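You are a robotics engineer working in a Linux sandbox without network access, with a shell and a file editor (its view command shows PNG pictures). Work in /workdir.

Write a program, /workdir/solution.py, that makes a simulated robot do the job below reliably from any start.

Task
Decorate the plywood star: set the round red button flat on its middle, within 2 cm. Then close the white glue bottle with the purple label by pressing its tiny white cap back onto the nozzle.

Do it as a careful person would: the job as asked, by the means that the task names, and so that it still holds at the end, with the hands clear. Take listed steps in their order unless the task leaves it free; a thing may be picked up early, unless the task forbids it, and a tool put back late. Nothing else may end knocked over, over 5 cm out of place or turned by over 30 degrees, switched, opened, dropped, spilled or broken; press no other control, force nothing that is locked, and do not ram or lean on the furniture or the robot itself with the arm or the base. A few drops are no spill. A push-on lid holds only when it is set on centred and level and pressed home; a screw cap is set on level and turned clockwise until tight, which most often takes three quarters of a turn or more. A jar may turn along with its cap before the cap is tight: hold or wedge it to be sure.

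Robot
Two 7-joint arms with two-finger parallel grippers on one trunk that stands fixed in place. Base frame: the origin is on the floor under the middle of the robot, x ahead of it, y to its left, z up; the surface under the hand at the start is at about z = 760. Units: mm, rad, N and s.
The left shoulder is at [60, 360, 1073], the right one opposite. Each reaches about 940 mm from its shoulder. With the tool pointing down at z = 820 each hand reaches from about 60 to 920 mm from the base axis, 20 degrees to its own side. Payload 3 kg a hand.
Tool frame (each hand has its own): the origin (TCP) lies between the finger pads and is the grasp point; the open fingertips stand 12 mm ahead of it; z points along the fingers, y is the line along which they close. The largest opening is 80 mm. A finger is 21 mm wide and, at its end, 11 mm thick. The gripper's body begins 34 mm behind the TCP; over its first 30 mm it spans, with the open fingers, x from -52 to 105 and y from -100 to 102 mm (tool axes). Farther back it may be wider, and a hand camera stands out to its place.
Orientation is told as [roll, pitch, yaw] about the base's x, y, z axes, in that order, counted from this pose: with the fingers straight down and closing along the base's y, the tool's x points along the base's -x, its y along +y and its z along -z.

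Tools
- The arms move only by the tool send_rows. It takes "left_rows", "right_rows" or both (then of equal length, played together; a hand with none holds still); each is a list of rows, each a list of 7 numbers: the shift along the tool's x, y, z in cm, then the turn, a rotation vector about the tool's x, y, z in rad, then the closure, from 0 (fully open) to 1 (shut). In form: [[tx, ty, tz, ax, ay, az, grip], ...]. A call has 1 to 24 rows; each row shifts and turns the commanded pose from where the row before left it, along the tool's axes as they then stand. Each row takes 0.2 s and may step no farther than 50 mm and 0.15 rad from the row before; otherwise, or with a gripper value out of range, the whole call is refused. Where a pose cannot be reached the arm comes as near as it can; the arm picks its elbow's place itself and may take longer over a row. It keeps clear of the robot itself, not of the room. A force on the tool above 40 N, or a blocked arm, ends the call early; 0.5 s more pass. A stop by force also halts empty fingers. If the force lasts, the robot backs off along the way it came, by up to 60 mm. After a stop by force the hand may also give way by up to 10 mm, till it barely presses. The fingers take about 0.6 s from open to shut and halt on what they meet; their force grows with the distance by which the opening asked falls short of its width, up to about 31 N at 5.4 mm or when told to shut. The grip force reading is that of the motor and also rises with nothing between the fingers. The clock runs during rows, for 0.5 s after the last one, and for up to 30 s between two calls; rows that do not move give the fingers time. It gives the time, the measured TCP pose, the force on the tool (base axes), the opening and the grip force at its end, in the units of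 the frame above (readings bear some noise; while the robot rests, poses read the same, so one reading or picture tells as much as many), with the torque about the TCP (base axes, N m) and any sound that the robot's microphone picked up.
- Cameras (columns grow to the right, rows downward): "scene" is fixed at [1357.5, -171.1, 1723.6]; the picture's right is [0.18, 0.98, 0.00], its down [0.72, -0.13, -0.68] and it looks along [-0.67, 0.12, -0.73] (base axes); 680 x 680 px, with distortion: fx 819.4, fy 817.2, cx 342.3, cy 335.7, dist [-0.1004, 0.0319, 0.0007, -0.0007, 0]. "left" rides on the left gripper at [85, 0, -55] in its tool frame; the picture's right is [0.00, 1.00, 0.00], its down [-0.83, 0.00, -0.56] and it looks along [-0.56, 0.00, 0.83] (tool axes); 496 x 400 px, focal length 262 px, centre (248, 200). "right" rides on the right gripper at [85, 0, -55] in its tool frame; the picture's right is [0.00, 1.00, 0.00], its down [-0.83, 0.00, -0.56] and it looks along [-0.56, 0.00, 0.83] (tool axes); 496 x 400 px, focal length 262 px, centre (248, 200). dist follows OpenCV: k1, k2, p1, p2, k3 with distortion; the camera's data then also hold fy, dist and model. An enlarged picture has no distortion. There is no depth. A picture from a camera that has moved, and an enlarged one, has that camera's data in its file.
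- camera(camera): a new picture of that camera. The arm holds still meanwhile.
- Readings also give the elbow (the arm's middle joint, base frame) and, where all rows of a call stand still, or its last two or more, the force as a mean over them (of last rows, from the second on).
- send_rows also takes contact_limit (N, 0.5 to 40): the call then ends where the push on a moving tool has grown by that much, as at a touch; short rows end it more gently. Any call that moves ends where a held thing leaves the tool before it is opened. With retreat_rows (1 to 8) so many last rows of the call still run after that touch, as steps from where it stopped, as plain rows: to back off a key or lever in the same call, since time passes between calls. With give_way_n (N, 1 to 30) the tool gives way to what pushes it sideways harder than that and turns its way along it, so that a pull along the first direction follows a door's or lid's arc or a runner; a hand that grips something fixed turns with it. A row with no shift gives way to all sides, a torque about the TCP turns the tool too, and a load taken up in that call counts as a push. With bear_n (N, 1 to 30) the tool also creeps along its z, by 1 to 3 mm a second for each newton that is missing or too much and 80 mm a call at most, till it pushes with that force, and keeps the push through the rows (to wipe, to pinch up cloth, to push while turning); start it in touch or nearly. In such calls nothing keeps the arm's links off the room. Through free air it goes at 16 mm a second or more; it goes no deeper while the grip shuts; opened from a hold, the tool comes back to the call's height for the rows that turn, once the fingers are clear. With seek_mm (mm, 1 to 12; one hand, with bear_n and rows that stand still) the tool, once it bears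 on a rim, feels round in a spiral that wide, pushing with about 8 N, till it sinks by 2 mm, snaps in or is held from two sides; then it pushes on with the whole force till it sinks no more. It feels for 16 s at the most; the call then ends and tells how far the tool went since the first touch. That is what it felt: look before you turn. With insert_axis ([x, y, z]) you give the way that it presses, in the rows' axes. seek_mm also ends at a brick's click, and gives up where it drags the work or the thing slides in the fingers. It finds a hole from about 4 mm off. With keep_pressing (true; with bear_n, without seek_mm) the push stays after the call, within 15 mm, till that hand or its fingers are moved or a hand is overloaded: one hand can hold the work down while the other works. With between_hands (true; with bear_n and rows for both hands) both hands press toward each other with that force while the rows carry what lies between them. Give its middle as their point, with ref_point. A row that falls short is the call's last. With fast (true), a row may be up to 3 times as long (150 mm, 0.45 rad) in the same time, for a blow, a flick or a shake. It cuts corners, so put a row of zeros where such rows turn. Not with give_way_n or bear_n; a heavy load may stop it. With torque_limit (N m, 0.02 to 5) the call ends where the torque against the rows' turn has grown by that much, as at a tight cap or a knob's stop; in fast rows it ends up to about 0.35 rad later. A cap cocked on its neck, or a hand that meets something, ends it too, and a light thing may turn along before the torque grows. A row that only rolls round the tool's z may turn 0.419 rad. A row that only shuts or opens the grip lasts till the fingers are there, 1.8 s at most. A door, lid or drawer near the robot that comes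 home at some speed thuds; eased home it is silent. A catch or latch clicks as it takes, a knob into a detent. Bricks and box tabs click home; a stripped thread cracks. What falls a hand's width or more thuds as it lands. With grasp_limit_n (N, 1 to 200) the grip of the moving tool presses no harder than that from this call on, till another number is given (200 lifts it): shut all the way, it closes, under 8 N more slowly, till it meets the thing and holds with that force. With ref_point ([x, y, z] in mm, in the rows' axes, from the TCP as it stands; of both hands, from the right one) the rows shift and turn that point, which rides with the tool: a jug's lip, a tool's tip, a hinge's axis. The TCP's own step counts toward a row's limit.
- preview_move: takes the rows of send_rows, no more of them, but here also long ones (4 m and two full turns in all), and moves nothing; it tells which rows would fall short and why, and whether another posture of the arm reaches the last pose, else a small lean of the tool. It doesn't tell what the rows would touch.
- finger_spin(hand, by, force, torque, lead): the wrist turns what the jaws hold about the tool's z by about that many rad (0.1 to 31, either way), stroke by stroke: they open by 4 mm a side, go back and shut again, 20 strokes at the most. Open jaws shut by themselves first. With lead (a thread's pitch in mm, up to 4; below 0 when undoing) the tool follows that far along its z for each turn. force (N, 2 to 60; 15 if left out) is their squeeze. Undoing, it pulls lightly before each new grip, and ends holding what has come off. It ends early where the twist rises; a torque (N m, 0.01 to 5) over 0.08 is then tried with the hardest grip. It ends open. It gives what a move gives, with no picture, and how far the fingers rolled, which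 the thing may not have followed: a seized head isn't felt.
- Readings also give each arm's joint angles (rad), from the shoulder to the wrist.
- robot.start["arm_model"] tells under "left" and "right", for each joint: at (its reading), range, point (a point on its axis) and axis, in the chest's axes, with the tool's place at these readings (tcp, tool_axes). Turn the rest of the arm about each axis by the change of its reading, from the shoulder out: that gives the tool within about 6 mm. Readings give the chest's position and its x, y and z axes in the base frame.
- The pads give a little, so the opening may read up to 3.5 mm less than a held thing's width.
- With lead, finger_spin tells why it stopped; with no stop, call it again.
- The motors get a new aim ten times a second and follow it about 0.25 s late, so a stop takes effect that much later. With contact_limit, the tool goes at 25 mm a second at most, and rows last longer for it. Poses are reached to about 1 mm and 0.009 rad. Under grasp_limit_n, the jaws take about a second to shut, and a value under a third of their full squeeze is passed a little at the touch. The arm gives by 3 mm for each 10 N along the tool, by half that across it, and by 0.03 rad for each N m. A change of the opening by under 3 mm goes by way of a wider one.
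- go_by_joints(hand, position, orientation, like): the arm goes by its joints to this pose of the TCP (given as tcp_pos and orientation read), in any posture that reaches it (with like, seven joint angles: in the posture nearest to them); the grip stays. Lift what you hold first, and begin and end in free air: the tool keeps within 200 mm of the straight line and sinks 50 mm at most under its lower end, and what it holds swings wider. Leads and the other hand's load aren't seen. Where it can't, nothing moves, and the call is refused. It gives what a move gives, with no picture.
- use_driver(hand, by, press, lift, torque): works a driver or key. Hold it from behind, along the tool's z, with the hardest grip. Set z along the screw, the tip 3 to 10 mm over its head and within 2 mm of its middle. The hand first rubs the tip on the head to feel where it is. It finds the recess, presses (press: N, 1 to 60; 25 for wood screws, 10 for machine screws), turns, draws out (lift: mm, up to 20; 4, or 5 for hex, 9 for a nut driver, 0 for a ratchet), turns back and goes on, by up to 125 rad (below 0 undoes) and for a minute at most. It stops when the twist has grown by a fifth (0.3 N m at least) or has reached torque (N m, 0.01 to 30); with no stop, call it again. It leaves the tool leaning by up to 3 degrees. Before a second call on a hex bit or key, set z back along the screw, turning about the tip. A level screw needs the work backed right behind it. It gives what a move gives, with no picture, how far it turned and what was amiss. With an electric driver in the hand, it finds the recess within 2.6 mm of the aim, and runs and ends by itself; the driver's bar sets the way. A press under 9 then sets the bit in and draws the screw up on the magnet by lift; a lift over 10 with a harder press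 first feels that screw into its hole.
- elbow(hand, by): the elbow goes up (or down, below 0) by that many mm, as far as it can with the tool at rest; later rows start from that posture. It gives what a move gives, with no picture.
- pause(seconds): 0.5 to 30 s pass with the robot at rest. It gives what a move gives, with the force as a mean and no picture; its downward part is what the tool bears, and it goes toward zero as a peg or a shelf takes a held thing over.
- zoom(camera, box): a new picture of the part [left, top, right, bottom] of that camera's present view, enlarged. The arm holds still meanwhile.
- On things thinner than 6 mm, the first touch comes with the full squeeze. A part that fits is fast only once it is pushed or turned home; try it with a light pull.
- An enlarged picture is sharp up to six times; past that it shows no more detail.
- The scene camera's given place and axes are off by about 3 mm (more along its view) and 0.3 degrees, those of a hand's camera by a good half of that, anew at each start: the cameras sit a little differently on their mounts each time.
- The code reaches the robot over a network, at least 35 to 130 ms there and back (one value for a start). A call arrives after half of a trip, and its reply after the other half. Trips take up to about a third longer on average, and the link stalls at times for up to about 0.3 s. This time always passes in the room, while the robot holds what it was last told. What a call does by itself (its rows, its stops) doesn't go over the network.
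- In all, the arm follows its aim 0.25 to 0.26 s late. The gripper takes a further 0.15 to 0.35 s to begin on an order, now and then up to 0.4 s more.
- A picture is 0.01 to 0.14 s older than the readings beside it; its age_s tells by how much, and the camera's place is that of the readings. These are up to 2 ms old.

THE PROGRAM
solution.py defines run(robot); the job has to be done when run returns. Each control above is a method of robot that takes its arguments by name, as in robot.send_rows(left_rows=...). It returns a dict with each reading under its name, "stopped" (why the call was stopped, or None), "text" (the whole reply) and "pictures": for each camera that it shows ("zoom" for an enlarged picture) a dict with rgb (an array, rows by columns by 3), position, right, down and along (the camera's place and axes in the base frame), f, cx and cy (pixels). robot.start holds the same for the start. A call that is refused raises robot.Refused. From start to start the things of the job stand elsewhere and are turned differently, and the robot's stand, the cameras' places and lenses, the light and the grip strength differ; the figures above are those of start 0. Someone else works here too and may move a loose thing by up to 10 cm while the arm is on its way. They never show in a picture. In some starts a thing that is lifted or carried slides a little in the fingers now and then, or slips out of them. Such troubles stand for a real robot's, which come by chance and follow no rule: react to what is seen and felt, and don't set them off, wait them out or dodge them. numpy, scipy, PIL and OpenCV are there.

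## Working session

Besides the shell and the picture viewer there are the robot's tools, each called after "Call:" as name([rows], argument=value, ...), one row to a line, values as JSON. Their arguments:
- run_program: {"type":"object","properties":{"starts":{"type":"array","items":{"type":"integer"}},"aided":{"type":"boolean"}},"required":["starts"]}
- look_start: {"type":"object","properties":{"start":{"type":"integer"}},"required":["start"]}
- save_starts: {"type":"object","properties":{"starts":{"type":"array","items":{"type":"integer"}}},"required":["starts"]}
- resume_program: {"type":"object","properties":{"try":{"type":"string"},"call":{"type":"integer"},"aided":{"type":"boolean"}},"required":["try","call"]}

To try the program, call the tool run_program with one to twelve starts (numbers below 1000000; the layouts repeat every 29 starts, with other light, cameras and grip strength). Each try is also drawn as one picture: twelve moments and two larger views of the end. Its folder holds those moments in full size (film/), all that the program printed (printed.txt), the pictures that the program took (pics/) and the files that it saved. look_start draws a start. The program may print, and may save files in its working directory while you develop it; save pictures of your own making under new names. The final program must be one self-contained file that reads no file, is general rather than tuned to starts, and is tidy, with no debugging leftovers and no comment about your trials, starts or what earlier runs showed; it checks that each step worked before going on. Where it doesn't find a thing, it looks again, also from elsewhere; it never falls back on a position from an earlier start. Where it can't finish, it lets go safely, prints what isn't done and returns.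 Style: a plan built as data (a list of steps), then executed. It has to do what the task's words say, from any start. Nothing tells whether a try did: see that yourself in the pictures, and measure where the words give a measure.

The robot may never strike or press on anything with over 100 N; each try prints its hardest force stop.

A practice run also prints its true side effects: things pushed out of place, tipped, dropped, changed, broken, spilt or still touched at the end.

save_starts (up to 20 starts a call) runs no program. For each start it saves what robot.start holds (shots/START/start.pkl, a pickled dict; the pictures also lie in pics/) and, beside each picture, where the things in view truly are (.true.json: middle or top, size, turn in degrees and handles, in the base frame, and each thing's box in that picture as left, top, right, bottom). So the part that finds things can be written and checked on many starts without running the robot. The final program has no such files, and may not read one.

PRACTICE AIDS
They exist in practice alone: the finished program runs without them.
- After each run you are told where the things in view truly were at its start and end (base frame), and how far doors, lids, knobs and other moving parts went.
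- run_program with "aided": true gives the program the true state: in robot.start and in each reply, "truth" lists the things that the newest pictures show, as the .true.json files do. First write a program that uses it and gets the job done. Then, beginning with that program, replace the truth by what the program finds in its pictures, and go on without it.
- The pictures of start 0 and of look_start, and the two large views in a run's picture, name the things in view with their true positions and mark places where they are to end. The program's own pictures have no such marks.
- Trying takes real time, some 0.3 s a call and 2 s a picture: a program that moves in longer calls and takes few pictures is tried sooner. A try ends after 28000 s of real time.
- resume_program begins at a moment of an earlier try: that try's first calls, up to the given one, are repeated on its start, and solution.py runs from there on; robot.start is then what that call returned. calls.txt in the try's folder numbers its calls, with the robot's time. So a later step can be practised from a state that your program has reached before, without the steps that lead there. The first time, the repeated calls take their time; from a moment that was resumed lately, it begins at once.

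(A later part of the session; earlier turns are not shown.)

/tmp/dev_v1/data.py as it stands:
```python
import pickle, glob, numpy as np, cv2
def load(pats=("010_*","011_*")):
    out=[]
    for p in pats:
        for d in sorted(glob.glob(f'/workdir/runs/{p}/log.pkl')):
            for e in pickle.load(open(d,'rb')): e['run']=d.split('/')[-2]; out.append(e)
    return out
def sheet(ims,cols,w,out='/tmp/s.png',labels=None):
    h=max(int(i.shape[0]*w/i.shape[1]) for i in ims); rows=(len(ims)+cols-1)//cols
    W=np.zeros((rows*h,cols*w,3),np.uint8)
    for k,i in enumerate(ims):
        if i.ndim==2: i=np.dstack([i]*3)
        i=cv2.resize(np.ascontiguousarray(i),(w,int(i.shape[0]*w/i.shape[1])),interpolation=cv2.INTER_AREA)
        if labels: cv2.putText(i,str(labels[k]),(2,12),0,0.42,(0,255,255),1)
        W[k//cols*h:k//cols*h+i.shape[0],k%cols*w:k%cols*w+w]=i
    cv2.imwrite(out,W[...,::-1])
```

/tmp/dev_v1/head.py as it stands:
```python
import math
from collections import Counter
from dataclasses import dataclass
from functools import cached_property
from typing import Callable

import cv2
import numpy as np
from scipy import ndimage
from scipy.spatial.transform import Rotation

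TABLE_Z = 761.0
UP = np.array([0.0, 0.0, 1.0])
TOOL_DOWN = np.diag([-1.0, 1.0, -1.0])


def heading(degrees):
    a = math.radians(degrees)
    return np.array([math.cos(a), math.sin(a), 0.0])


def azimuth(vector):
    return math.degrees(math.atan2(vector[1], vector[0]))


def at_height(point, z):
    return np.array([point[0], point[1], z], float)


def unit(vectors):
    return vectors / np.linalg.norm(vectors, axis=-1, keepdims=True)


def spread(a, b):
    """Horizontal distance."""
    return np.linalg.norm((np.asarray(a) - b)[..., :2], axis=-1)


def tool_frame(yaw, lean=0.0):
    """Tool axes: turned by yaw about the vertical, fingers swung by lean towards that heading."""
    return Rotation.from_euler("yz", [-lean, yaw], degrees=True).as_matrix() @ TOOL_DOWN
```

```bash
cd /workdir && cat dev/head.py dev/motion.py
```

```text
import math
from collections import Counter
from contextlib import suppress
from dataclasses import dataclass
from functools import cached_property
from itertools import islice
from typing import Callable

import cv2
import numpy as np
from scipy import ndimage
from scipy.spatial.transform import Rotation

TABLE_Z = 761.0
UP = np.array([0.0, 0.0, 1.0])
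TOOL_DOWN = np.diag([-1.0, 1.0, -1.0])


class Setback(Exception):
    """A step has not worked out and the plan has to go back."""


def heading(degrees):
    a = math.radians(degrees)
    return np.array([math.cos(a), math.sin(a), 0.0])


def azimuth(vector):
    return math.degrees(math.atan2(vector[1], vector[0]))


def at_height(point, z):
    return np.array([point[0], point[1], z], float)


def unit(vectors):
    return vectors / np.linalg.norm(vectors, axis=-1, keepdims=True)


def spread(a, b):
    """Horizontal distance."""
    return np.linalg.norm((np.asarray(a) - b)[..., :2], axis=-1)


def tool_frame(yaw, lean=0.0):
    """Tool axes: turned by yaw about the vertical, fingers swung by lean towards that heading."""
    return Rotation.from_euler("yz", [-lean, yaw], degrees=True).as_matrix() @ TOOL_DOWN


# ---------------------------------------------------------------- arms and cameras

CAMERA_IN_TOOL = np.array([85.0, 0.0, -55.0])
SIGHT_IN_TOOL = np.array([-0.563, 0.0, 0.826])
FINGER_LENGTH, FINGER_WIDTH, FINGER_THICKNESS = 12.0, 21.0, 11.0
HAND_BOXES = np.array([[[-35, -103, -250], [35, 103, -34]],
                       [[-55, -30, -250], [108, 30, -34]],
                       [[-12, -45, -34], [12, 45, FINGER_LENGTH]]], float)
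TOUCHED, SLIPPED, FELL_SHORT = "as much as was asked", "left the tool", "the arm fell short"


@dataclass(frozen=True)
class Hold:
    """How a thing is taken: the opening before, the widths that mean it is held, the fingertips' gap to the table."""
    thing: str
    opening: float
    least: float
    most: float
    gap: float = 0.0


def hand_gaps(points, tcp, axes):
    """Distance of each point from the hand; below zero inside it."""
    local = ((points - tcp) @ axes)[..., None, :]
    return np.maximum(HAND_BOXES[:, 0] - local, local - HAND_BOXES[:, 1]).max(axis=-1).min(axis=-1)


def pinch_pose(place, level, yaw, lean):
    """The TCP at which the fingertips touch the level with a small thing at this place between them."""
    axes = tool_frame(yaw, lean)
    pinch = axes @ [6.5 * np.sign(lean), 0.0, 9.0]
    return at_height(place - pinch, level + FINGER_LENGTH * abs(axes[2, 2]) + FINGER_WIDTH / 2 * abs(axes[2, 0]))


class Camera:
    def __init__(self, robot, name, arm=None):
        self.robot, self.name, self.arm = robot, name, arm
        picture = robot.start["pictures"][name]
        self.white = white_of(picture)
        self.first = View(picture, self.white, arm is not None)
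        self.first_pose = (arm.position, arm.axes) if arm else None

    def picture(self):
        return View(self.robot.camera(camera=self.name)["pictures"][self.name], self.white, self.first.on_hand)

    def close_up(self, point, half):
        """An enlarged picture that reaches this many mm to each side of the point."""
        if self.arm:
            point = self.first_pose[0] + self.first_pose[1] @ self.arm.axes.T @ (point - self.arm.position)
        size = self.first.size
        reach = np.clip(half * self.first.pixels_per_mm(point), size[1] / 14, size[1] / 2)
        middle = self.first.pixel(point).clip(reach, size - reach)
        box = [int(v) for v in (*(middle - reach), *(middle + reach))]
        return View(self.robot.zoom(camera=self.name, box=box)["pictures"]["zoom"], self.white, self.first.on_hand)


class Arm:
    """One arm, moved in straight lines. Its aim is the commanded pose, as far as that can be told."""

    def __init__(self, robot, name, side):
        self.robot, self.name, self.side = robot, name, side
        self.reply, self.heard = robot.start, ""
        self.shoulder = np.array(robot.start["chest position"]) + [60.0, 360.0 * side, 0.0]
        self.rest = np.array([430.0, 450.0 * side, 1060.0])
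        self.camera = Camera(robot, name, self)
        self.closure, self.yaw = 0.0, 0.0
        self._adopt_measured_pose()

    @property
    def position(self):
        return np.array(self.reply[self.name + "_tcp_pos"], float)

    @property
    def axes(self):
        return Rotation.from_euler("xyz", self.reply[self.name + "_orientation"]).as_matrix() @ TOOL_DOWN

    @property
    def width(self):
        return self.reply[self.name + "_grip_width"]

    @property
    def load(self):
        return self.reply[self.name + "_ft_force"][2]

    @property
    def holds(self):
        return self.closure == 1.0 and self.width > 4.0

    @property
    def stance(self):
        """Place and posture of the hand, without its height."""
        return *self.aim[:2], self.yaw, self.lean

    @property
    def sideways(self):
        return self.lean < -45

    def bearing(self, point):
        return azimuth(point - self.shoulder)

    def serves(self, point):
        """Whether the point lies on the part of the table, ahead and inwards, that this arm works on."""
        return 300 < spread(point, self.shoulder) < 900 and -50 < self.side * self.bearing(point) < 15

    def twist(self, point, yaw):
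        """How far this yaw over the point is from the middle of the wrist's range."""
        return abs(yaw - self.bearing(point) + 44 * self.side)

    def yaws(self, point, start, every, most_twist=156):
        """The yaws, so many degrees apart, that the wrist can take over this point."""
        return [yaw for yaw in start + np.arange(-720, 721, every) if self.twist(point, yaw) < most_twist]

    def reaches(self, tcp, yaw, lean, spare=0.0):
        forward = tool_frame(yaw, lean)[:, 2]
        wrist = tcp - 207 * forward - self.shoulder
        along = wrist @ forward
        return math.hypot(along, np.linalg.norm(wrist - along * forward) - 88) < 710 - spare

    def within_reach(self, tcp, yaw, lean, spare=0.0):
        """The point itself, or the nearest one towards the shoulder that the hand can get to."""
        while not self.reaches(tcp, yaw, lean, spare):
            tcp = tcp - 5 * heading(self.bearing(tcp))
        return tcp

    def _adopt_measured_pose(self):
        self.aim, self.aim_axes = self.position, self.axes
        self.yaw += (azimuth(np.cross(self.aim_axes[:, 1], UP)) - self.yaw + 180) % 360 - 180
        self.lean = math.degrees(math.atan2(self.aim_axes[:, 2] @ heading(self.yaw), -self.aim_axes[2, 2]))

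    def _send(self, rows, **options):
        rows = [[float(value) for value in (*row, self.closure)] for row in rows]
        self.reply = self.robot.send_rows(**{self.name + "_rows": rows}, **options)
        self.heard += self.reply.get("heard") or ""
        return self.reply["stopped"] or ""

    def _follow(self, goal, posture, step, options):
        """Send the rows of a straight move. Gives the reason if it ends early."""
        start, begin = self.aim, np.array([self.yaw, self.lean])
        way, swing = goal - start, posture - begin
        askew = Rotation.from_matrix(self.aim_axes @ tool_frame(*begin).T).as_rotvec()
        turning = np.linalg.norm(swing) + math.degrees(np.linalg.norm(askew))
        count = math.ceil(max(1, np.linalg.norm(way) / step, turning / 7))
        for first in range(0, count, 24):
            rows, yaw_before = [], self.yaw
            for share in np.arange(first + 1, min(first + 24, count) + 1) / count:
                self.yaw, self.lean = begin + share * swing
                point = start + share * way
                axes = Rotation.from_rotvec((1 - share) * askew).as_matrix() @ tool_frame(self.yaw, self.lean)
                turn = Rotation.from_matrix(self.aim_axes.T @ axes).as_rotvec()
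                rows.append([*((point - self.aim) @ self.aim_axes / 10), *turn])
                self.aim, self.aim_axes = point, axes
            stopped = self._send(rows, **options)
            if TOUCHED in stopped:
                self.aim = start + unit(way) * ((self.position - start) @ unit(way))
                return stopped
            offset, slant = self.position - self.aim, Rotation.from_matrix(self.axes @ self.aim_axes.T).as_rotvec()
            if stopped or np.linalg.norm(offset) > 8 + 0.4 * max(0.0, self.load) or np.linalg.norm(slant) > 0.08:
                self.yaw = (yaw_before + self.yaw) / 2
                self._adopt_measured_pose()
                return stopped or FELL_SHORT
            if np.linalg.norm(way) > 50 and not options:
                self.aim = self.aim + 0.5 * offset
                self.aim_axes = Rotation.from_rotvec(0.3 * slant).as_matrix() @ self.aim_axes
        return ""

    def move(self, goal, yaw=None, lean=None, step=35.0, touch=None):
        """Go in a straight line, so many mm a row. True if a push of `touch` newtons ended the move."""
        posture = np.array([self.yaw if yaw is None else yaw, self.lean if lean is None else lean])
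        options, held = {} if touch is None else {"contact_limit": float(touch)}, self.holds
        for _ in range(3):
            stopped = self._follow(np.array(goal, float), posture, step, options)
            if not stopped or TOUCHED in stopped:
                return bool(stopped)
            if stopped != FELL_SHORT and (held or SLIPPED not in stopped):
                break
        raise Setback(stopped)

    def settle(self, goal):
        """Go to the goal and correct what the readings show to be left over sideways."""
        self.move(self.aim + goal - self.position, step=4)
        for _ in range(4):
            if spread(self.position, goal) < 0.4:
                break
            self.move(self.aim + 0.7 * at_height(goal - self.position, 0))

    def feel_down(self, expected):
        """Lower the hand, ever slower, till it touches. Gives the height of the touch over the expected one."""
        for above, step, touch in ((25, 5.0, 6.0), (5, 2.0, 3.0), (-7, 0.6, 2.5)):
            goal = at_height(self.aim, expected + above)
            if self.aim[2] > goal[2] and self.move(goal, step=step, touch=touch):
                return self.position[2] - expected
        raise Setback("the hand met nothing to rest on")

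    def ease_off(self, step):
        """Lift the hand by small steps till it no longer presses down."""
        for _ in range(6):
            self.move(self.aim + (step + 0.15 * max(0.0, self.load - 2.5)) * UP)
            if self.load < 2.5:
                return

    def open(self, width):
        self.closure = 1 - width / 80
        self._send([np.zeros(6)])

    def grip(self, force):
        self.closure = 1.0
        self._send([np.zeros(6)], grasp_limit_n=float(force))

    def has(self, hold):
        return self.holds and hold.least < self.width < hold.most

    def expect(self, hold):
        if not self.has(hold):
            raise Setback(f"the {hold.thing} is not in the fingers")

    def take_stock(self):
        """Stand still, so that the fingers close on whatever is left in them, and go on from the measured pose."""
        self._send([np.zeros(6)])
        self._adopt_measured_pose()
```

```bash
cd /workdir && sed -n 275,425p dev/job.py
```

```text
        if not spot:
            raise Setback("the hand cannot get at the star")
        self.travel(arm, spot.tcp + 55 * UP, spot.yaw, spot.lean, lowest=LOW_Z)
        arm.expect(BUTTON_HOLD)
        star = find_star(arm.camera.close_up(self.star, 70))
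        if not star or spread(star.place, self.star) > 18:
            self.star_found = False
            raise Setback("the star is not where it was")
        self.star = self.button = star.place
        arm.move(at_height(self.star - 10 * arm.axes[:, 2], arm.aim[2]))
        self.set_down(arm, pinch_pose(self.star, self.star[2], spot.yaw, spot.lean)[2], BUTTON_HOLD)
        self.check_button(arm)

    def check_button(self, arm):
        view = arm.camera.close_up(self.star, 70)
        button, star = find_button(view, TABLE_Z + STAR_HEIGHT), find_star(view)
        self.button_set = bool(button and star and spread(button.place, star.place) < 12)
        if not self.button_set:
            raise Setback("the button does not lie flat on the middle of the star")

    def return_button(self):
        self.travel(self.right, self.grasp.tcp + 30 * UP, self.grasp.yaw, self.grasp.lean)
        self.set_down(self.right, self.grasp.tcp[2], BUTTON_HOLD)

    # ------------------------------------------------------------ the bottle

    def note_bottle(self, foot):
        """The bottle is kept apart from the other tall things, since it moves."""
        self.bottle, self.tall = foot, self.tall[spread(self.tall, foot) > 35]

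    def find_the_bottle(self):
        self.note_bottle(self.seek(find_bottle, "bottle", self.left, self.bottle))

    def see_bottle(self, yaw):
        """Bring the hand above the bottle and note where exactly it stands."""
        for _ in range(3):
            self.look_down(self.left, self.bottle, SAFE_Z, yaw)
            match = find_bottle(self.left.camera.close_up(self.bottle + 70 * UP, 75))
            if match and spread(match.place, self.bottle) < 25:
                return self.note_bottle(match.place)
            self.find_the_bottle()
        raise Setback("the bottle is not where it was")

    def track_clutter(self, goal):
        """The most clutter that the bottle's foot would pass over on its way to the goal."""
        track = np.linspace(self.bottle, goal, 12)[1:, None] + 0.8 * BOTTLE_FOOT
        return (self.ground.clutter(track) * (spread(track, self.bottle) > 24)).mean(axis=1).max()

    def carry_bottle(self, goal, lift):
        """Carry it by the collar, just clear of the table. Whatever happens, it is set down and let go."""
        arm, collar = self.left, self.bottle + COLLAR_GRIP * UP
        arm.move(at_height(collar, SAFE_Z))
        if arm.move(collar, step=5, touch=5):
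            raise Setback("the hand came down on the bottle")
        with suppress(Setback):
            arm.grip(25)
            arm.expect(COLLAR_HOLD)
            arm.move(arm.aim + lift * UP, step=2)
            arm.move(at_height(goal, arm.aim[2]), step=6)
        with suppress(Setback):
            arm.expect(COLLAR_HOLD)
            arm.feel_down(collar[2])
        self.bottle = at_height(arm.position, self.bottle[2])
        arm.open(COLLAR_HOLD.opening)
        self.rise(arm, SAFE_Z)

    def move_bottle(self, goal, lift):
        """The fingers close along the way, so that they keep the bottle upright should its foot drag."""
        arm, yaw = self.left, self.left.yaw
        arm.open(COLLAR_HOLD.opening)
        for _ in range(8):
            if spread(self.bottle, goal) > 6:
                yaws = arm.yaws((self.bottle + goal) / 2, azimuth(goal - self.bottle) + 90, 180)
                yaw = min(yaws, key=lambda option: abs(option - arm.yaw))
            self.see_bottle(yaw)
            way = at_height(goal - self.bottle, 0)
            if np.linalg.norm(way) < 6:
                return
            if abs(way @ heading(yaw)) < 12:
                self.carry_bottle(goal, lift)
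        raise Setback("the bottle did not get to its place")

    def suits_capping(self, foot):
        return (self.left.reaches(at_height(foot, SAFE_Z), 0, 0)
                and self.right.reaches(watching_place(foot), SIDE_YAW, WATCH_LEAN, spare=5)
                and self.room(capping_place(foot) - 30 * UP, *SIDE_TURN[-1], with_bottle=False) > 15)

    def make_room(self):
        """Choose how to take the cap, and move the bottle if it stands in the way of that."""
        self.grasp = self.choose_cap_grasp()
        hand = self.grasp.tcp, tool_frame(self.grasp.yaw, self.grasp.lean)
        if bottle_gap(self.bottle, *hand) > 8 and self.suits_capping(self.bottle):
            return
        options = []
        for spot in level_grid(self.bottle, 160, 8.0, self.bottle[2]).reshape(-1, 3):
            gap = bottle_gap(spot, *hand)
            passing = spread(np.linspace(self.bottle, spot, 30), self.cap.place).min()
            if gap > 17 and spread(spot, self.star) > 75 and passing > min(spread(self.bottle, self.cap.place) - 1, 32):
                cost = spread(spot, self.bottle) / 60 + max(0, 25 - gap) / 15
                cost += 25 * self.ground.clutter(spot + BOTTLE_FOOT).mean() + 8 * self.track_clutter(spot)
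                options.append((cost, spot))
        for _, spot in sorted(options, key=lambda option: option[0]):
            if self.suits_capping(spot):
                lift = 4.0 if self.track_clutter(spot) < 0.15 else 12.0
                self.way_back.append((self.bottle, lift))
                return self.move_bottle(spot, lift)
        raise Setback("there is no free place for the bottle")

    def return_bottle(self):
        while self.way_back:
            self.move_bottle(*self.way_back[-1])
            self.way_back.pop()

    # ------------------------------------------------------------ getting hold of the cap

    def overview(self, middle, turn):
        yaw = self.left.bearing(middle) + turn
        self.look_down(self.left, middle - 30 * heading(yaw), LOOK_Z, yaw)
        return self.left.camera.close_up(middle, 125)

    def cap_guesses(self, overview, centre):
        """Specks that may be the cap: near the centre, wherever the table has changed, then all around."""
        def freshest(spots, count):
            return sorted(filter(self.left.serves, spots), key=lambda spot: count_near(self.blanks, spot, 8))[:count]

        yield from freshest(likely_spots(overview, centre), 3)
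        self.clear_hands()
        yield from freshest(changed_spots(self.scene.picture(), self.scene.first, centre, 450), 6)
        yield from freshest(likely_spots(self.overview(centre, 0), centre), 4)
        for middle in (centre + 200 * heading(a) for a in range(0, 360, 60)):
            if self.left.serves(middle):
                yield from freshest(likely_spots(self.overview(middle, 0), middle), 2)

    def see_cap(self, place):
        """Look closely at a speck, from a side where the bottle does not hide it."""
        arm = self.left
        wanted = arm.yaw if arm.reaches(at_height(place, SAFE_Z), 0, 0) else arm.bearing(place)
        if spread(place, self.bottle) < 70:
            wanted = azimuth(self.bottle - place)
        with suppress(Setback):
            self.scan_once(arm, place, within=220)
            yaw = max(arm.yaws(place, 0, 10, 125), key=lambda option: heading(option) @ heading(wanted))
            self.look_down(arm, place, SAFE_Z, yaw)
            return find_cap(arm.camera.close_up(place, 30), place, self.level_at(place))
        return None

    def find_the_cap(self):
        centre = at_height(self.bottle if self.cap_last_at is None else self.cap_last_at, TABLE_Z)
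        earlier = len(self.blanks)
        self.left.open(80)
        views = self.scan(self.left, (centre + self.bottle) / 2) + [self.overview(centre, -150)]
```

```bash
cd /workdir && cat dev/debug.py dev/notes.sh dev/lib.py && dev/notes.sh runs/024_start21 160 | head -150; ls runs/024_start21
```

```text
# ======== development only
import pickle, traceback, sys, time
LOG, TRUTH, STATE = [], {}, {"step": ""}
def tp(n): return np.array(TRUTH[n]["centre"], float) if n in TRUTH else np.full(3, np.nan)
class Spy:
    def __init__(self, robot):
        self.r, self.start, self.Refused, self.last, self.calls = robot, robot.start, robot.Refused, robot.start, 0
        self.note(robot.start)
    def note(self, r):
        for t in r.get("truth", []): TRUTH[t["name"]] = t
    def shot(self, r, cam):
        self.note(r); self.calls += 1
        f = sys._getframe(3); who = f.f_code.co_name
        LOG.append(dict(step=STATE["step"], tag=who, cam=cam, pic=list(r["pictures"].values())[0], truth=dict(TRUTH), call=self.calls,
                        white=white_of(self.start["pictures"][cam]), pose={a.name: (a.position, a.axes, a.width) for a in (STATE["job"].left, STATE["job"].right)}))
        return r
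    def camera(self, camera): return self.shot(self.r.camera(camera=camera), camera)
    def zoom(self, camera, box): return self.shot(self.r.zoom(camera=camera, box=box), camera)
    def send_rows(self, **k):
        self.last = self.r.send_rows(**k); self.calls += 1
        if self.last.get("heard"): say("heard", self.last["heard"])
        return self.last
NOTES = []
def say(*a):
    with np.printoptions(precision=1, suppress=True): NOTES.append(" ".join(f"{v:.2f}" if isinstance(v, float) else str(v) for v in a))
def spy_on(cls, name, fmt):
    f = getattr(cls, name)
    def g(self, *a, **k):
        r = f(self, *a, **k); say("   ", name, *fmt(self, a, r)); return r
    setattr(cls, name, g)
spy_on(Job, "choose_cap_grasp", lambda j, a, r: (r.tcp, r.yaw, r.lean, r.for_capping))
spy_on(Job, "see_cap", lambda j, a, r: (a[0], r and (r.place.round(1), r.axis.round(2), round(float(r.score), 2)), "true", tp("glue cap")))
spy_on(Job, "hover_over_cap", lambda j, a, r: (r, j.cap.place, j.cap.score, "true", tp("glue cap")))
spy_on(Job, "see_button", lambda j, a, r: (j.button, "true", tp("button"), j.right.yaw, j.right.lean))
spy_on(Job, "see_bottle", lambda j, a, r: (j.bottle, "true", tp("glue bottle")))
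spy_on(Job, "carry_bottle", lambda j, a, r: (a[0], j.bottle))
spy_on(Job, "measure_cap", lambda j, a, r: ("rel", r[0].place - r[1], "true", tp("glue cap") - at_height(tp("glue bottle"), 762), "tilt", math.degrees(math.asin(r[0].axis @ heading(105))), "score", r[0].score, "intool", j.left.axes.T @ (r[0].place - j.left.position)))
spy_on(Job, "cap_height", lambda j, a, r: (r, "true", tp("glue cap"), tp("glue bottle")))
spy_on(Job, "turn_low", lambda j, a, r: (j.left.position, j.left.yaw))
spy_on(Job, "push_down", lambda j, a, r: (j.snapped, j.left.position, a[0]))
spy_on(Arm, "feel_down", lambda m, a, r: (r, m.yaw, m.lean, m.reply[m.name + "_ft_force"]))
spy_on(Arm, "ease_off", lambda m, a, r: (m.position, m.reply[m.name + "_ft_force"]))
spy_on(Arm, "grip", lambda m, a, r: (m.width,))
_follow = Arm._follow
def follow(self, goal, posture, step, options):
    r = _follow(self, goal, posture, step, options)
    if r and (TOUCHED not in r or options["contact_limit"] > 6): say("      stop", r[:70], goal, self.position, self.reply[self.name + "_ft_force"], self.width)
    elif not r and np.linalg.norm(self.position - goal) > 3.5: say("      drift", self.position - goal)
    return r
Arm._follow = follow
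def wrap(step):
    def action(job):
        STATE["job"], STATE["step"] = job, step.name
        say(f"{step.name} [call {job.left.robot.calls}, t={job.left.robot.last['clock']}]")
        try: (HOOKS.get(step.name) or (lambda job, act: act(job)))(job, step.action)
        except Setback as e: say("  SETBACK", e); raise
    return Step(step.name, action, step.due, step.back_to, step.tries)
HOOKS = {}
PLAN = [wrap(s) for s in PLAN]
real_run = run
def run(robot):
    try: real_run(Spy(robot))
    except Exception: print(traceback.format_exc()[-700:])
    finally:
        pickle.dump(LOG, open("log.pkl", "wb")); open("notes.txt", "w").write("\n".join(NOTES) + "\n")
#!/bin/bash
# condensed notes
grep -v -e drift -e "see_cap .* None" -e "^find the bottle" -e "ease_off" -e "see_bottle" "runs/$1/notes.txt" | sed -e 's/array//g; s/stopped in row//; s/the commanded pose.*//; s/  */ /g' | cut -c1-${2:-150}
import sys; sys.path.insert(0,'/workdir/dev')
from data import *
import time
exec(''.join(open(f'/workdir/dev/{n}.py').read() for n in ('head','view','find') if __import__('os').path.exists(f'/workdir/dev/{n}.py')))
def draw(im,view,shape,m,col=(0,255,0)):
    p,_=shape.outline(m.place,m.axis,view.eye)
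    for u in view.pixel(p): cv2.circle(im,(int(round(u[0]*4)),int(round(u[1]*4))),4,col,-1,cv2.LINE_AA,2)
def tp(e,n): return np.array(e['truth'][n]['centre'],float)
X,Y=np.eye(3)[:2]
_load=load
def load(pats):
    L=_load(pats); W={}
    for e in L:
        if 'white' not in e:
            k=(e['run'],e['cam'])
            if k not in W: W[k]=white_of(pickle.load(open('/workdir/shots/%s/start.pkl'%e['run'].split('start')[1],'rb'))['pictures'][e['cam']])
            e['white']=W[k]; e['call']=0; e['step']=''
    return L
def V(e): return View(e['pic'],e['white'],e['cam']!='scene')
calls.txt
film
film.png
log.pkl
notes.txt
pics
printed.txt
solution.pygrep: runs/runs/024_start21/notes.txt: No such file or directory
```

```bash
cd /workdir && dev/notes.sh 024_start21 170 | head -120; cat runs/024_start21/printed.txt
```

```text
find the star [call 0, t=0.0]
find the button [call 10, t=13.3]
pick up the button [call 21, t=27.4]
 see_button [ 677.9 -130.5 763. ] true [ 679. -130. 762.] 20.36 0.00
 see_button [ 678.1 -131.1 763. ] true [ 679. -130. 762.] 40.00 0.00
 feel_down -1.10 40.00 0.00 [0.4, 0.5, 0.3]
 grip 20.90
set the button on the star [call 39, t=56.5]
heard thud
 stop 16 (right hand): the held thing left the tool; the comm [747.4 16.9 828. ] [746.6 16.7 834.8] [-0.1, -0.5, -0.9] 0.00
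 SETBACK 16 (right hand): the held thing left the tool; 
find the button [call 44, t=66.9]
pick up the button [call 48, t=72.9]
 see_button [749. 17.1 763. ] true [748. 16. 767.] 28.75 0.00
 see_button [749.2 15.5 763. ] true [748. 16. 767.] -30.00 0.00
 feel_down 4.00 -30.00 0.00 [-0.1, 0.0, 1.0]
 grip 20.90
set the button on the star [call 66, t=101.3]
 feel_down -0.10 -30.00 0.00 [0.1, 0.0, 0.9]
find the cap [call 81, t=124.2]
 see_cap [741.5 134.6 767. ] (([741. , 134.4, 766.2]), ([0.9, 0.3, 0. ]), 0.95) true [742. 136. 766.]
make room beside the cap [call 93, t=146.2]
 choose_cap_grasp [741. 134.4 773. ] -161.25 0 True
 grip 20.10
 feel_down 3.70 -84.81 0.00 [-0.2, 0.3, 1.3]
 carry_bottle [631.7 122.4 762. ] [632.1 122.7 762. ]
 grip 19.90
 feel_down 0.30 -84.81 0.00 [-0.7, -0.6, 0.6]
 carry_bottle [631.7 122.4 762. ] [631.5 122.5 762. ]
pick up the cap [call 116, t=185.0]
 hover_over_cap False [742.5 134.9 766.2] 0.88 true [742. 136. 766.]
 feel_down 0.90 -161.25 0.00 [-0.2, -0.4, 0.5]
 grip 8.20
bring the cap over the nozzle [call 133, t=211.1]
 grip 8.40
 turn_low [742.5 135.2 803.8] -161.25
press the cap on [call 144, t=237.6]
 measure_cap rel [ -0.2 6.2 152.5] true [ 0. 6. 139.] tilt 14.99 score 0.58 intool [ 7.8 -1.1 5. ]
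 SETBACK the nozzle is not under the cap
lay down a badly held cap [call 151, t=243.2]
heard thud
 stop 4 (left hand): the held thing left the tool; the comman [765. 170.4 930. ] [765.3 170.6 930.5] [-0.6, 0.4, -0.6] 0.00
 SETBACK 4 (left hand): the held thing left the tool; 
find the cap [call 163, t=272.1]
 see_cap [935. 168.4 766. ] (([930.3, 174.6, 766.2]), ([ 1. , -0.2, 0. ]), 0.56) true [932. 174. 765.]
make room beside the cap [call 192, t=324.1]
 SETBACK the hand cannot get at the cap
find the cap [call 196, t=333.4]
 see_cap [935. 168.4 766. ] (([929.8, 175.9, 766.2]), ([ 1. , -0.2, 0. ]), 0.55) true [932. 174. 765.]
make room beside the cap [call 225, t=381.2]
 SETBACK the hand cannot get at the cap
find the cap [call 229, t=390.6]
 see_cap [935. 168.4 766. ] (([929. , 175.4, 766.2]), ([ 1. , -0.2, 0. ]), 0.54) true [932. 174. 765.]
make room beside the cap [call 257, t=436.7]
 SETBACK the hand cannot get at the cap
find the cap [call 261, t=446.5]
 see_cap [935. 168.4 766. ] (([928.3, 176.1, 766.2]), ([-1. , 0.1, 0. ]), 0.47) true [932. 174. 765.]
make room beside the cap [call 288, t=489.1]
 SETBACK the hand cannot get at the cap
find the cap [call 292, t=498.8]
 see_cap [935. 168.4 766. ] (([930. , 175.9, 766.2]), ([ 1. , -0.2, 0. ]), 0.53) true [932. 174. 765.]
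make room beside the cap [call 319, t=542.8]
 SETBACK the hand cannot get at the cap
find the cap [call 323, t=552.3]
 see_cap [935. 168.4 766. ] (([929.8, 175.9, 766.2]), ([ 1. , -0.2, 0. ]), 0.5) true [932. 174. 765.]
make room beside the cap [call 350, t=597.4]
 SETBACK the hand cannot get at the cap
 grip 20.00
 feel_down -0.90 -85.99 0.00 [0.2, -0.2, 0.4]
 carry_bottle [719.7 130.4 762. ] [720.4 131.6 762. ]
Could not set the button on the star: stopped in row 16 (right hand): the held thing left the tool; the commanded pose is now the measured one.
Could not press the cap on: the nozzle is not under the cap.
Could not lay down a badly held cap: stopped in row 4 (left hand): the held thing left the tool; the commanded pose is now the measured one.
Could not make room beside the cap: the hand cannot get at the cap.
Could not make room beside the cap: the hand cannot get at the cap.
Could not make room beside the cap: the hand cannot get at the cap.
Could not make room beside the cap: the hand cannot get at the cap.
Could not make room beside the cap: the hand cannot get at the cap.
Could not make room beside the cap: the hand cannot get at the cap.
Giving up on the step: make room beside the cap.
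The button lies on the star.
Not done: the glue bottle is not closed.
```

```bash
cd /workdir && cat dev/view.py dev/find.py; sed -n 425,440p dev/job.py
```

```text
# ---------------------------------------------------------------- pictures

EDGE_BINS = 12


class View:
    """A picture with the place of its camera."""

    def __init__(self, picture, white=1.0, on_hand=True):
        self.picture, self.white, self.on_hand = picture, white, on_hand
        rgb = picture["rgb"]
        self.eye = np.array(picture["position"], float)
        self.axes = np.array([picture["right"], picture["down"], picture["along"]], float)
        self.focal, self.centre = picture["f"], np.array([picture["cx"], picture["cy"]])
        self.size = np.array(rgb.shape[1::-1])
        if "dist" in picture:
            lens, ideal = (np.array([[self.focal, 0, self.centre[0]], [0, fy, self.centre[1]], [0, 0, 1]])
                           for fy in (picture.get("fy", self.focal), self.focal))
            rgb = cv2.undistort(rgb, lens, np.array(picture["dist"], float), None, ideal)
        self.rgb = rgb.astype(np.float32) / np.float32(white)

    def pixel(self, points):
        local = (points - self.eye) @ self.axes.T
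        return self.centre + self.focal * local[..., :2] / np.maximum(local[..., 2:], 1.0)

    def ray(self, pixels):
        flat = (pixels - self.centre) / self.focal
        return flat @ self.axes[:2] + self.axes[2]

    def on_level(self, pixels, z):
        rays = self.ray(pixels)
        return self.eye + rays * np.asarray((z - self.eye[2]) / np.minimum(rays[..., 2], -0.05))[..., None]

    def shows(self, pixels):
        return ((pixels >= 2) & (pixels <= self.size - 3)).all(axis=-1)

    def pixels_per_mm(self, point):
        return self.focal / ((point - self.eye) @ self.axes[2])

    def read(self, image, points):
        """The image's values where the points appear, and whether they are in the picture."""
        pixels = np.rint(self.pixel(points)).astype(int)
        shown = self.shows(pixels)
        pixels[~shown] = 0
        return image[pixels[..., 1], pixels[..., 0]], shown

    def clear_of_hand(self, points):
        """Whether the sight of these points passes the camera's own fingers."""
        local = (points - self.eye) @ self.axes.T
        return (local[..., 1] < 0.24 * local[..., 2]) | (not self.on_hand)

    def repainted(self, rgb):
        view = View(self.picture, self.white, self.on_hand)
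        view.rgb = rgb
        return view

    def without_lines(self, pixels):
        """The same view with bright lines thinner than this wiped out."""
        brush = cv2.getStructuringElement(cv2.MORPH_ELLIPSE, (2 * round(pixels / 2) + 1,) * 2)
        return self.repainted(cv2.morphologyEx(self.rgb, cv2.MORPH_OPEN, brush))

    def flatten(self, grid):
        """The picture laid out on a level grid, and where the grid is in sight."""
        pixels = np.float32(self.pixel(grid))
        cell = spread(grid[0, 0], grid[0, 1]) * self.pixels_per_mm(grid.mean(axis=(0, 1)))
        rgb = cv2.remap(cv2.GaussianBlur(self.rgb, (0, 0), 0.4 * cell), pixels, None, cv2.INTER_LINEAR,
                        borderMode=cv2.BORDER_REPLICATE)
        return rgb, self.shows(pixels) & self.clear_of_hand(grid)

    @cached_property
    def brightest(self):
        return np.percentile(self.rgb.min(axis=2), 98)

    def is_white(self, rgb):
        return (np.ptp(rgb, axis=-1) < 0.2 * rgb.max(axis=-1)) & (rgb.min(axis=-1) > 0.52 * self.brightest)

    def tint(self, red, green, blue):
        return self.rgb @ np.float32([red, green, blue]) / (self.rgb.sum(axis=2) + 30)

    @cached_property
    def gradient(self):
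        """Steps in relative brightness, from the colour channel that shows them best."""
        smooth = cv2.GaussianBlur(np.log(self.rgb + 25), (0, 0), 1.5)
        across, down = cv2.Sobel(smooth, -1, 1, 0) * 0.47, cv2.Sobel(smooth, -1, 0, 1) * 0.47
        channel = np.argmax(across ** 2 + down ** 2, axis=2)[..., None]
        return [np.take_along_axis(part, channel, 2)[..., 0] for part in (across, down)]

    @cached_property
    def edges(self):
        across, down = self.gradient
        weak = max(0.03, 2.5 * np.percentile(np.hypot(across, down), 25))
        steps = [(part * 4000).astype(np.int16) for part in (across, down)]
        return cv2.Canny(*steps, weak * 4000, weak * 8000, L2gradient=True) > 0

    @cached_property
    def edge_distance(self):
        """For each direction of the edge normal: pixels to the nearest such edge."""
        normal = np.arctan2(*self.gradient[::-1]) * EDGE_BINS / np.pi
        maps = []
        for k in range(EDGE_BINS):
            off = np.abs((normal - k + EDGE_BINS / 2) % EDGE_BINS - EDGE_BINS / 2)
            maps.append(cv2.distanceTransform(np.uint8(~(self.edges & (off < 1.1))), cv2.DIST_L2, 5))
        return np.array(maps)


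def white_of(picture):
    """The camera's colour cast, taking most of what it sees to be grey."""
    rgb = picture["rgb"].reshape(-1, 3).astype(float)
    rgb = rgb[(rgb.min(axis=1) > 50) & (rgb.max(axis=1) < 245)]
    return np.median(rgb / rgb.mean(axis=1, keepdims=True), axis=0) if len(rgb) > 1000 else np.ones(3)


def level_grid(centre, half, pitch, z):
    steps = np.arange(-half, half + pitch / 2, pitch)
    x, y = np.meshgrid(centre[0] + steps, centre[1] + steps, indexing="ij")
    return np.stack([x, y, np.full_like(x, z)], axis=-1)


# ---------------------------------------------------------------- turned shapes


@dataclass(frozen=True)
class Shape:
    """A turned thing: (height, radius) along its axis, the rings that show, and the part to match."""
    profile: tuple
    rings: tuple
    lowest: float = -math.inf
    spacing: float = 0.7

    def outline(self, place, axis, eye):
        """Points and tangents of the edges seen from the eye."""
        heights, radii = np.array(self.profile, float).T
        rise = (eye - place) @ axis
        away = np.linalg.norm(eye - place - rise * axis)
        front = (eye - place - rise * axis) / away
        points, tangents = [], []
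        for height, radius in self.rings:
            angle = np.arange(0, 2 * np.pi, self.spacing / radius)
            points.append(np.c_[radius * np.cos(angle), radius * np.sin(angle), np.full_like(angle, height)])
            tangents.append(np.c_[-np.sin(angle), np.cos(angle), np.zeros_like(angle)])
        for (h0, r0), (h1, r1) in zip(self.profile, self.profile[1:]):
            slope = (r1 - r0) / (h1 - h0)
            cosine = (r0 + slope * (rise - h0)) / away
            along = np.arange(self.spacing / 2, h1 - h0, self.spacing)[:, None]
            for side in (1, -1) if abs(cosine) < 1 and h0 >= self.lowest else ():
                outward = np.array([cosine, side * math.sqrt(1 - cosine ** 2), 0.0])
                points.append(r0 * outward + h0 * UP + along * (slope * outward + UP))
                tangents.append(np.tile(slope * outward + UP, (len(along), 1)))
        points, tangents = np.vstack(points), np.vstack(tangents)
        sight = points[:, None] + unit([away, 0.0, rise] - points)[:, None] * np.geomspace(0.5, 120, 24)[:, None]
        solid = np.interp(sight[..., 2], heights, radii, left=0, right=0)
        seen = (np.hypot(sight[..., 0], sight[..., 1]) > solid - 0.15).all(axis=1)
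        frame = np.array([front, np.cross(axis, front), axis])
        return place + points[seen] @ frame, tangents[seen] @ frame


BOTTLE_HEIGHT = 122.0
CAP_RADIUS, CAP_LENGTH, CAP_BORE, CAP_HOME = 4.2, 10.6, 3.15, 118.0
BOTTLE_PROFILE = ((0, 17.2), (72.5, 17.2), (79.5, 15), (85.9, 10.6), (98.5, 10.6), (98.6, 4.85), (121.2, 1.5), (122, 1))
CAP_PROFILE = ((-CAP_LENGTH / 2, CAP_RADIUS), (CAP_LENGTH / 2, CAP_RADIUS))
BOTTLE = Shape(BOTTLE_PROFILE, ((1.7, 17.2), (51.5, 17.2), (64.5, 17.2), (86, 10.6), (98.5, 10.6)), spacing=2.0)
NOZZLE = Shape(BOTTLE_PROFILE, ((98.5, 10.6), (121.2, 1.5)), lowest=98.6, spacing=0.7)
NECK = Shape(BOTTLE_PROFILE[:4] + ((97.6, 10.55), (98.3, 9.7), (98.6, 4.7), (110, 3.15)), ((98.3, 9.7),), lowest=85)
TIP = Shape(((111, 3.0),) + BOTTLE_PROFILE[-2:], ((121.2, 1.5),), spacing=0.4)
CAP = Shape(CAP_PROFILE, CAP_PROFILE)
CAP_MOUTH = Shape(CAP_PROFILE, ((CAP_LENGTH / 2 + 0.01, CAP_BORE),), lowest=math.inf, spacing=0.4)
OPEN_CAP = Shape(CAP_PROFILE, CAP.rings + CAP_MOUTH.rings)


@dataclass
class Match:
    place: np.ndarray
    axis: np.ndarray
    score: float

    @property
    def upright(self):
        return abs(self.axis[2]) > 0.5


def agreement(view, shape, place, axis, shifts, tolerance):
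    """For each shift of the shape: the share of its outline that lies on edges of the picture."""
    points, tangents = shape.outline(place, axis, view.eye)
    along = view.pixel(points + 0.1 * tangents) - view.pixel(points)
    bins = np.rint(np.arctan2(along[:, 0], -along[:, 1]) * EDGE_BINS / np.pi).astype(int) % EDGE_BINS
    weights = np.linalg.norm(along, axis=1)
    pixels = np.rint(view.pixel(points + shifts[:, None])).astype(int)
    shown = view.shows(pixels)
    pixels[~shown] = 0
    width = max(1.0, tolerance * view.pixels_per_mm(points.mean(axis=0)))
    near = np.exp(-0.5 * (view.edge_distance[bins, pixels[..., 1], pixels[..., 0]] / width) ** 2)
    return (near * shown) @ weights / np.maximum(shown @ weights, 0.6 * weights.sum())


def lattice(spans, step):
    """Shifts that fill the given half-spans (vectors) about a step apart."""
    ticks = [np.linspace(-1, 1, 2 * math.ceil(np.linalg.norm(span) / step) + 1) for span in spans]
    return np.stack(np.meshgrid(*ticks), axis=-1).reshape(-1, len(spans)) @ np.array(spans)


def match_shape(views, shape, place, spans, step, axis=UP, hinge=None, swing=0.0, finest=0.25):
    """Best pose of a shape: shifted within the spans, and swung about the hinge by up to so many degrees."""
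    best, turn_step = Match(np.array(place, float), axis, 0.0), 15.0
    while True:
        shifts, found = lattice(spans, step), []
        for angle in np.arange(-swing, swing + 0.01, turn_step) if swing else (0.0,):
            turned = Rotation.from_rotvec(hinge * angle, degrees=True).apply(best.axis) if swing else axis
            scores = np.mean([agreement(v, shape, best.place, turned, shifts, 0.7 * step) for v in views], axis=0)
            found.append(Match(best.place + shifts[scores.argmax()], turned, scores.max()))
        best = max(found, key=lambda match: match.score)
        if step <= finest:
            return best
        spans = [unit(np.array(span, float)) * 1.5 * step for span in spans]
        step, swing, turn_step = step / 2, swing and turn_step, turn_step / 2


# ---------------------------------------------------------------- finding the things

AHEAD, LEFT = heading(0), heading(90)
BUTTON_RADIUS, BUTTON_HEIGHT = 10.8, 4.0
STAR_TIP, STAR_NOTCH, STAR_HEIGHT = 50.0, 27.5, 4.0


def on_table(points):
    return (points[..., 0] > 200) & (points[..., 0] < 1100) & (np.abs(points[..., 1]) < 800)


def match_patch(view, tint, floor, z, pairs, turns, pitch):
    """Where a flat figure of this tint lies: pairs of points just inside and outside its edge must differ."""
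    tint = cv2.GaussianBlur(tint, (0, 0), 0.8)
    rows, columns = np.nonzero(ndimage.binary_fill_holes(tint > floor))
    centres = view.on_level(np.c_[columns, rows], z)
    centres = np.unique(np.rint(centres[on_table(centres)] / pitch), axis=0) * pitch
    if not len(centres):
        return None
    centres[:, 2] = z

    def contrast(places, turn):
        values, shown = view.read(tint, places[:, None, None] + Rotation.from_rotvec(UP * turn, degrees=True)
                                  .apply(pairs.reshape(-1, 3)).reshape(pairs.shape))
        steps = np.clip((values[..., 0] - 1.5 * values[..., 1].clip(0)) / floor, 0, 1) * shown.all(axis=-1)
        return steps.mean(axis=1)

    scores = np.array([contrast(centres, turn) for turn in turns])
    turn, place = np.unravel_index(scores.argmax(), scores.shape)
    places = centres[place] + lattice([6 * AHEAD, 6 * LEFT], 0.75)
    scores = contrast(places, turns[turn])
    return Match(places[scores > scores.max() - 0.03].mean(axis=0), heading(turns[turn]), scores.max())


def find_button(view, level=TABLE_Z):
    redness = np.minimum(view.tint(1, -1, 0), view.tint(1, 0, -1)) - np.abs(view.tint(0, 1, -1))
    pairs = np.array([[heading(a) * 8.5, heading(a) * 15.0] for a in range(0, 360, 15)])
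    match = match_patch(view, redness, 0.12, level + BUTTON_HEIGHT / 2, pairs, [0.0], 2.0)
    return match if match and match.score > 0.9 else None


def find_star(view):
    tan = np.minimum(view.tint(1, 0, -1), 2.5 * view.tint(0, 1, -1))
    corners = np.array([heading(36 * k) * (STAR_NOTCH if k % 2 else STAR_TIP) for k in range(11)])
    sides = np.diff(corners, axis=0)
    outward = unit(np.cross(sides, UP))
    pairs = np.vstack([np.stack([corners[:-1] + share * sides + gap * outward for gap in (-3.5, 3.5)], axis=1)
                       for share in (0.25, 0.5, 0.75)])
    match = match_patch(view, tan, 0.035, TABLE_Z + STAR_HEIGHT, pairs, np.arange(0, 72, 6.0), 3.0)
    return match if match and match.score > 0.82 else None


def find_bottle(view):
    """The foot of the upright bottle, looked for behind the purplest spots."""
    scale = view.pixels_per_mm(view.on_level(view.size / 2, TABLE_Z))
    purple = cv2.GaussianBlur(np.minimum(view.tint(0, -1, 1), 3 * view.tint(1, -1, 0)), (0, 0), max(1.5, 2.5 * scale))
    rows, columns = np.nonzero((purple == ndimage.maximum_filter(purple, round(40 * scale))) & (purple > 0.035))
    labels = view.on_level(np.c_[columns, rows], TABLE_Z + 27)[np.argsort(-purple[rows, columns])]
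    for label in labels[on_table(labels)][:3]:
        foot = at_height(label + 12 * unit(at_height(label - view.eye, 0)), TABLE_Z + 1)
        match = match_shape([view], BOTTLE, foot, [30 * AHEAD, 30 * LEFT], 2.0, finest=1.0)
        if match.score > 0.38:
            return match
    return None


def best_spots(grid, score, least):
    peaks = (score == ndimage.maximum_filter(score, 11)) & (score > least)
    return grid[peaks][np.argsort(-score[peaks])]


def around(image, distance):
    """The image shifted by this many cells in twelve directions."""
    return np.array([np.roll(image, np.rint(distance * heading(a)[:2]).astype(int), (0, 1)) for a in range(0, 360, 30)])


def white_spots(view, centre, half):
    """White specks of the cap's size that have a darker rim all round, the clearest first."""
    grid = level_grid(centre, half, 1.0, TABLE_Z + 6)
    rgb, shown = view.flatten(grid)
    light = np.log(rgb.min(axis=2) + 15)
    core = cv2.GaussianBlur(cv2.morphologyEx(light, cv2.MORPH_OPEN, np.ones((3, 3))), (0, 0), 1.5)
    steps = core - np.minimum(around(light, 5.5), around(light, 7))
    score = (steps / 0.15).clip(-1, 1).mean(axis=0) + 0.3 * np.sort(steps, axis=0)[2].clip(0, 1)
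    return best_spots(grid, score * shown * view.is_white(cv2.GaussianBlur(rgb, (0, 0), 1.5)), 0.5)


def changed_spots(view, earlier, centre, half):
    """Lone specks that differ between two pictures of the fixed camera, the clearest and nearest first."""
    grid = level_grid(centre, half, 2.0, TABLE_Z + 5)
    (now, shown), (before, _) = view.flatten(grid), earlier.flatten(grid)
    change = np.uint8((128 + 256 * np.log((now + 25) / (before + 25))).clip(0, 255))
    change = ((np.float32(change) - cv2.medianBlur(change, 31)) / 256).clip(-0.15, 0.15)
    change = cv2.GaussianBlur(np.abs(cv2.GaussianBlur(change, (0, 0), 1.0)).max(axis=2), (0, 0), 1.5)
    lone = change - np.maximum(around(change, 7), around(change, 10)).max(axis=0)
    return best_spots(grid, lone * shown * on_table(grid) / (1 + spread(grid, centre) / 200), 0.006)


def across_outline(view, cap, offsets):
    """The colours at 48 places round the cap's silhouette, for each offset so many mm outside it."""
    hull = cv2.convexHull(np.float32(view.pixel(CAP.outline(cap.place, cap.axis, view.eye)[0])))[:, 0]
    lengths = np.cumsum(np.linalg.norm(hull - np.roll(hull, 1, axis=0), axis=1))
    stops = np.arange(48) * lengths[-1] / 48
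    points = np.column_stack([np.interp(stops, lengths, part, period=lengths[-1]) for part in hull.T])
    outward = unit(np.roll(points, -1, axis=0) - np.roll(points, 1, axis=0))[:, ::-1] * [1, -1]
    pixels = np.float32(points + np.multiply.outer(offsets, outward) * view.pixels_per_mm(cap.place))
    smooth = cv2.GaussianBlur(view.rgb, (0, 0), 1.0)
    return cv2.remap(smooth, pixels, None, cv2.INTER_NEAREST, borderMode=cv2.BORDER_REPLICATE)


def distinctness(view, cap):
    """A bonus for a match on a white thing that has an edge all round and is joined to nothing coloured."""
    inside, outside, *beyond = across_outline(view, cap, [-0.6, 0.6, 1.2, 2.0, 3.0, 4.5])
    steps = np.abs(np.log((inside.min(axis=1) + 15) / (outside.min(axis=1) + 15)))
    faintest = ndimage.uniform_filter1d(steps, 12, mode="wrap").min()
    coloured = (np.ptp(beyond, axis=2) > 0.25 * (np.max(beyond, axis=2) + 15)).any(axis=0).mean()
    bonus = min(faintest, 0.3) - 0.5 * (steps < 0.02).mean() - 0.6 * np.clip(min(coloured, 0.65 - coloured), 0, 0.25)
    return bonus if cap.score > 0.3 and view.is_white(inside.mean(axis=0)) else -1.0


def likely_spots(view, centre):
    """The white specks around the centre, those most like the cap first."""
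    flat = view.repainted(np.maximum(view.rgb, np.float32(0.4 * view.brightest)))
    poses = [(OPEN_CAP, UP), (CAP, UP)] + [(CAP, heading(a)) for a in np.arange(0, 180, 22.5)]

    def likeness(spot):
        matches = [match_shape([flat], shape, spot, [5 * AHEAD, 5 * LEFT], 0.7, axis, finest=0.7)
                   for shape, axis in poses]
        return max(0.0, *(match.score + distinctness(flat, match) for match in matches))

    return sorted(white_spots(view, centre, 150)[:30], key=likeness, reverse=True)


def find_cap(view, place, level, like=None):
    """The cap near this place: standing either way up or lying any way round, or else much like an earlier match."""
    smooth = view.without_lines(1.6 * view.pixels_per_mm(place))
    rimmed, plain = (view.repainted(np.maximum(v.rgb, np.float32(0.4 * smooth.brightest))) for v in (view, smooth))
    spans, step = ([4 * AHEAD, 4 * LEFT], 0.5) if like else ([16 * AHEAD, 16 * LEFT], 1.0)
    matches = []
    if not like or like.upright:
        middle = at_height(place, level + 1 + CAP_LENGTH / 2)
        matches = [match_shape([plain], CAP, middle, spans, step), match_shape([rimmed], OPEN_CAP, middle, spans, step)]
        matches[0].score -= 0.1
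    if not like or not like.upright:
        middle = at_height(place, level + 1 + CAP_RADIUS)
        axes = [like.axis] if like else map(heading, range(0, 180, 45))
        matches += [match_shape([plain], CAP, middle, spans, step, axis, UP, 15) for axis in axes]
    for match in matches:
        match.score += distinctness(view, match)
    best = max(matches, key=lambda match: match.score)
    return best if best.score > (0.36 if like else 0.45) else None


def shows_bore(view, cap):
    """Whether the end that the cap's axis points to is the open one."""
    return agreement(view, CAP_MOUTH, cap.place, cap.axis, lattice([0.4 * AHEAD, 0.4 * LEFT], 0.2), 0.2).max() > 0.58


def find_cap_on(view, foot, leeway):
    """How far the cap on the nozzle stands above its home; None if the bare nozzle fits better by the leeway."""
    across, along = unit(np.cross(view.axes[2], UP)), unit(at_height(view.axes[2], 0))
    neck = match_shape([view], NECK, foot, [8 * across, 8 * along], 0.6)
    if neck.score < 0.25:
        raise Setback("the bottle's neck is not in sight")
    cap = match_shape([view], CAP, neck.place + (CAP_HOME + 2) * UP, [1.5 * across, 5 * UP], 0.5)
    tip = match_shape([view], TIP, neck.place, [1.0 * across, 1.0 * UP], 0.5)
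    return cap.place[2] - neck.place[2] - CAP_HOME if cap.score + leeway > tip.score else None


# ---------------------------------------------------------------- what else is on the table

LOW_THINGS = TABLE_Z + 28


def tall_points(views):
    """Edge points that stand well above the table, from pictures taken a little apart."""
    levels = TABLE_Z + np.arange(-8.0, 200.0, 4.0)
    size = tuple(views[0].size)
    corners = np.float32([[0, 0], [size[0], 0], [size[0], size[1] / 2], [0, size[1] / 2]])
    pixels = np.stack(np.meshgrid(np.arange(size[0]), np.arange(size[1])), axis=-1)
    details = []
    for view in views:
        light = cv2.GaussianBlur(np.log(view.rgb.mean(axis=2) + 25), (0, 0), 0.8)
        details.append(light - cv2.GaussianBlur(light, (0, 0), 4))
    points = []
    for view, detail in zip(views, details):
        chosen = view.edges & view.clear_of_hand(view.on_level(pixels, TABLE_Z))
        costs = np.zeros((len(levels), chosen.sum()))
        for other, other_detail in zip(views, details):
            for k, z in enumerate(levels if other is not view else ()):
                warp = cv2.getPerspectiveTransform(corners, np.float32(other.pixel(view.on_level(corners, z))))
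                moved = cv2.warpPerspective(other_detail, warp, size, flags=cv2.INTER_LINEAR | cv2.WARP_INVERSE_MAP)
                misfit, energy = (cv2.blur(a, (9, 9))[chosen] for a in ((moved - detail) ** 2, moved ** 2 + detail ** 2))
                costs[k] += misfit / (energy + 5e-5) / (len(views) - 1)
        least, heights = costs.min(axis=0), levels[costs.argmin(axis=0)]
        rival = np.where(np.abs(levels[:, None] - heights) > 18, costs, 1.0).min(axis=0)
        sure = (least < 0.25) & (rival > 1.5 * least + 0.05) & (heights > LOW_THINGS)
        points.append(view.on_level(pixels[chosen][sure], heights[sure]))
    cells, counts = np.unique(np.rint(np.vstack(points) / 8) * 8, axis=0, return_counts=True)
    cells = cells[(counts >= 5) & on_table(cells)]
    return cells[(np.linalg.norm(cells[:, None] - cells, axis=2) < 20).sum(axis=1) >= 3]


class Ground:
    """How much each spot looks like a thing (1) rather than bare mat, paper or table top (0)."""

    def __init__(self, views, centre, half):
        grid = level_grid(centre, half, 1.0, TABLE_Z + 3)
        self.corner, self.map = grid[0, 0], np.ones(grid.shape[:2])
        for view in views:
            view = view.without_lines(2.0 * view.pixels_per_mm(centre))
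            rgb, shown = view.read(np.uint8(view.rgb.clip(0, 255)), grid)
            fine, broad = (cv2.medianBlur(rgb, size) + 25.0 for size in (5, 41))
            contrast = np.abs(np.log(fine / broad)).max(axis=2) / 0.35
            colour = (np.ptp(fine, axis=2) / fine.sum(axis=2) - 0.05) / 0.03
            rims = view.read(ndimage.distance_transform_edt(~view.edges), grid)[0] < 2 * view.pixels_per_mm(centre)
            rims &= broad.mean(axis=2) > 0.6 * np.percentile(broad, 95)
            things = np.maximum(np.maximum(contrast, colour).clip(0, 1) ** 2, 0.4 * rims)
            self.map = np.minimum(self.map, np.where(shown & view.clear_of_hand(grid), things, 1.0))

    def clutter(self, points):
        cells = np.moveaxis((points - self.corner)[..., :2], -1, 0)
        return ndimage.map_coordinates(self.map, cells, order=0, cval=1.0)
        views = self.scan(self.left, (centre + self.bottle) / 2) + [self.overview(centre, -150)]
        for guess in self.cap_guesses(views[-1], centre):
            if count_near(self.blanks[earlier:], guess, 6):
                continue
            cap = self.see_cap(guess)
            if cap and not count_near(self.decoys, cap.place, 8) and len(self.snags_at(cap.place)) < 6:
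                if cap.axis @ at_height(cap.place - self.bottle, 0) < 0:
                    cap.axis = -cap.axis
                if spread(cap.place, centre) > 100:
                    views += self.scan(self.left, cap.place)
                self.cap, self.ground = cap, Ground(views, (cap.place + self.bottle) / 2, 280)
                return
            self.blanks.append(guess)
        self.decoys.clear()
        raise Setback("the cap is nowhere to be seen")
```

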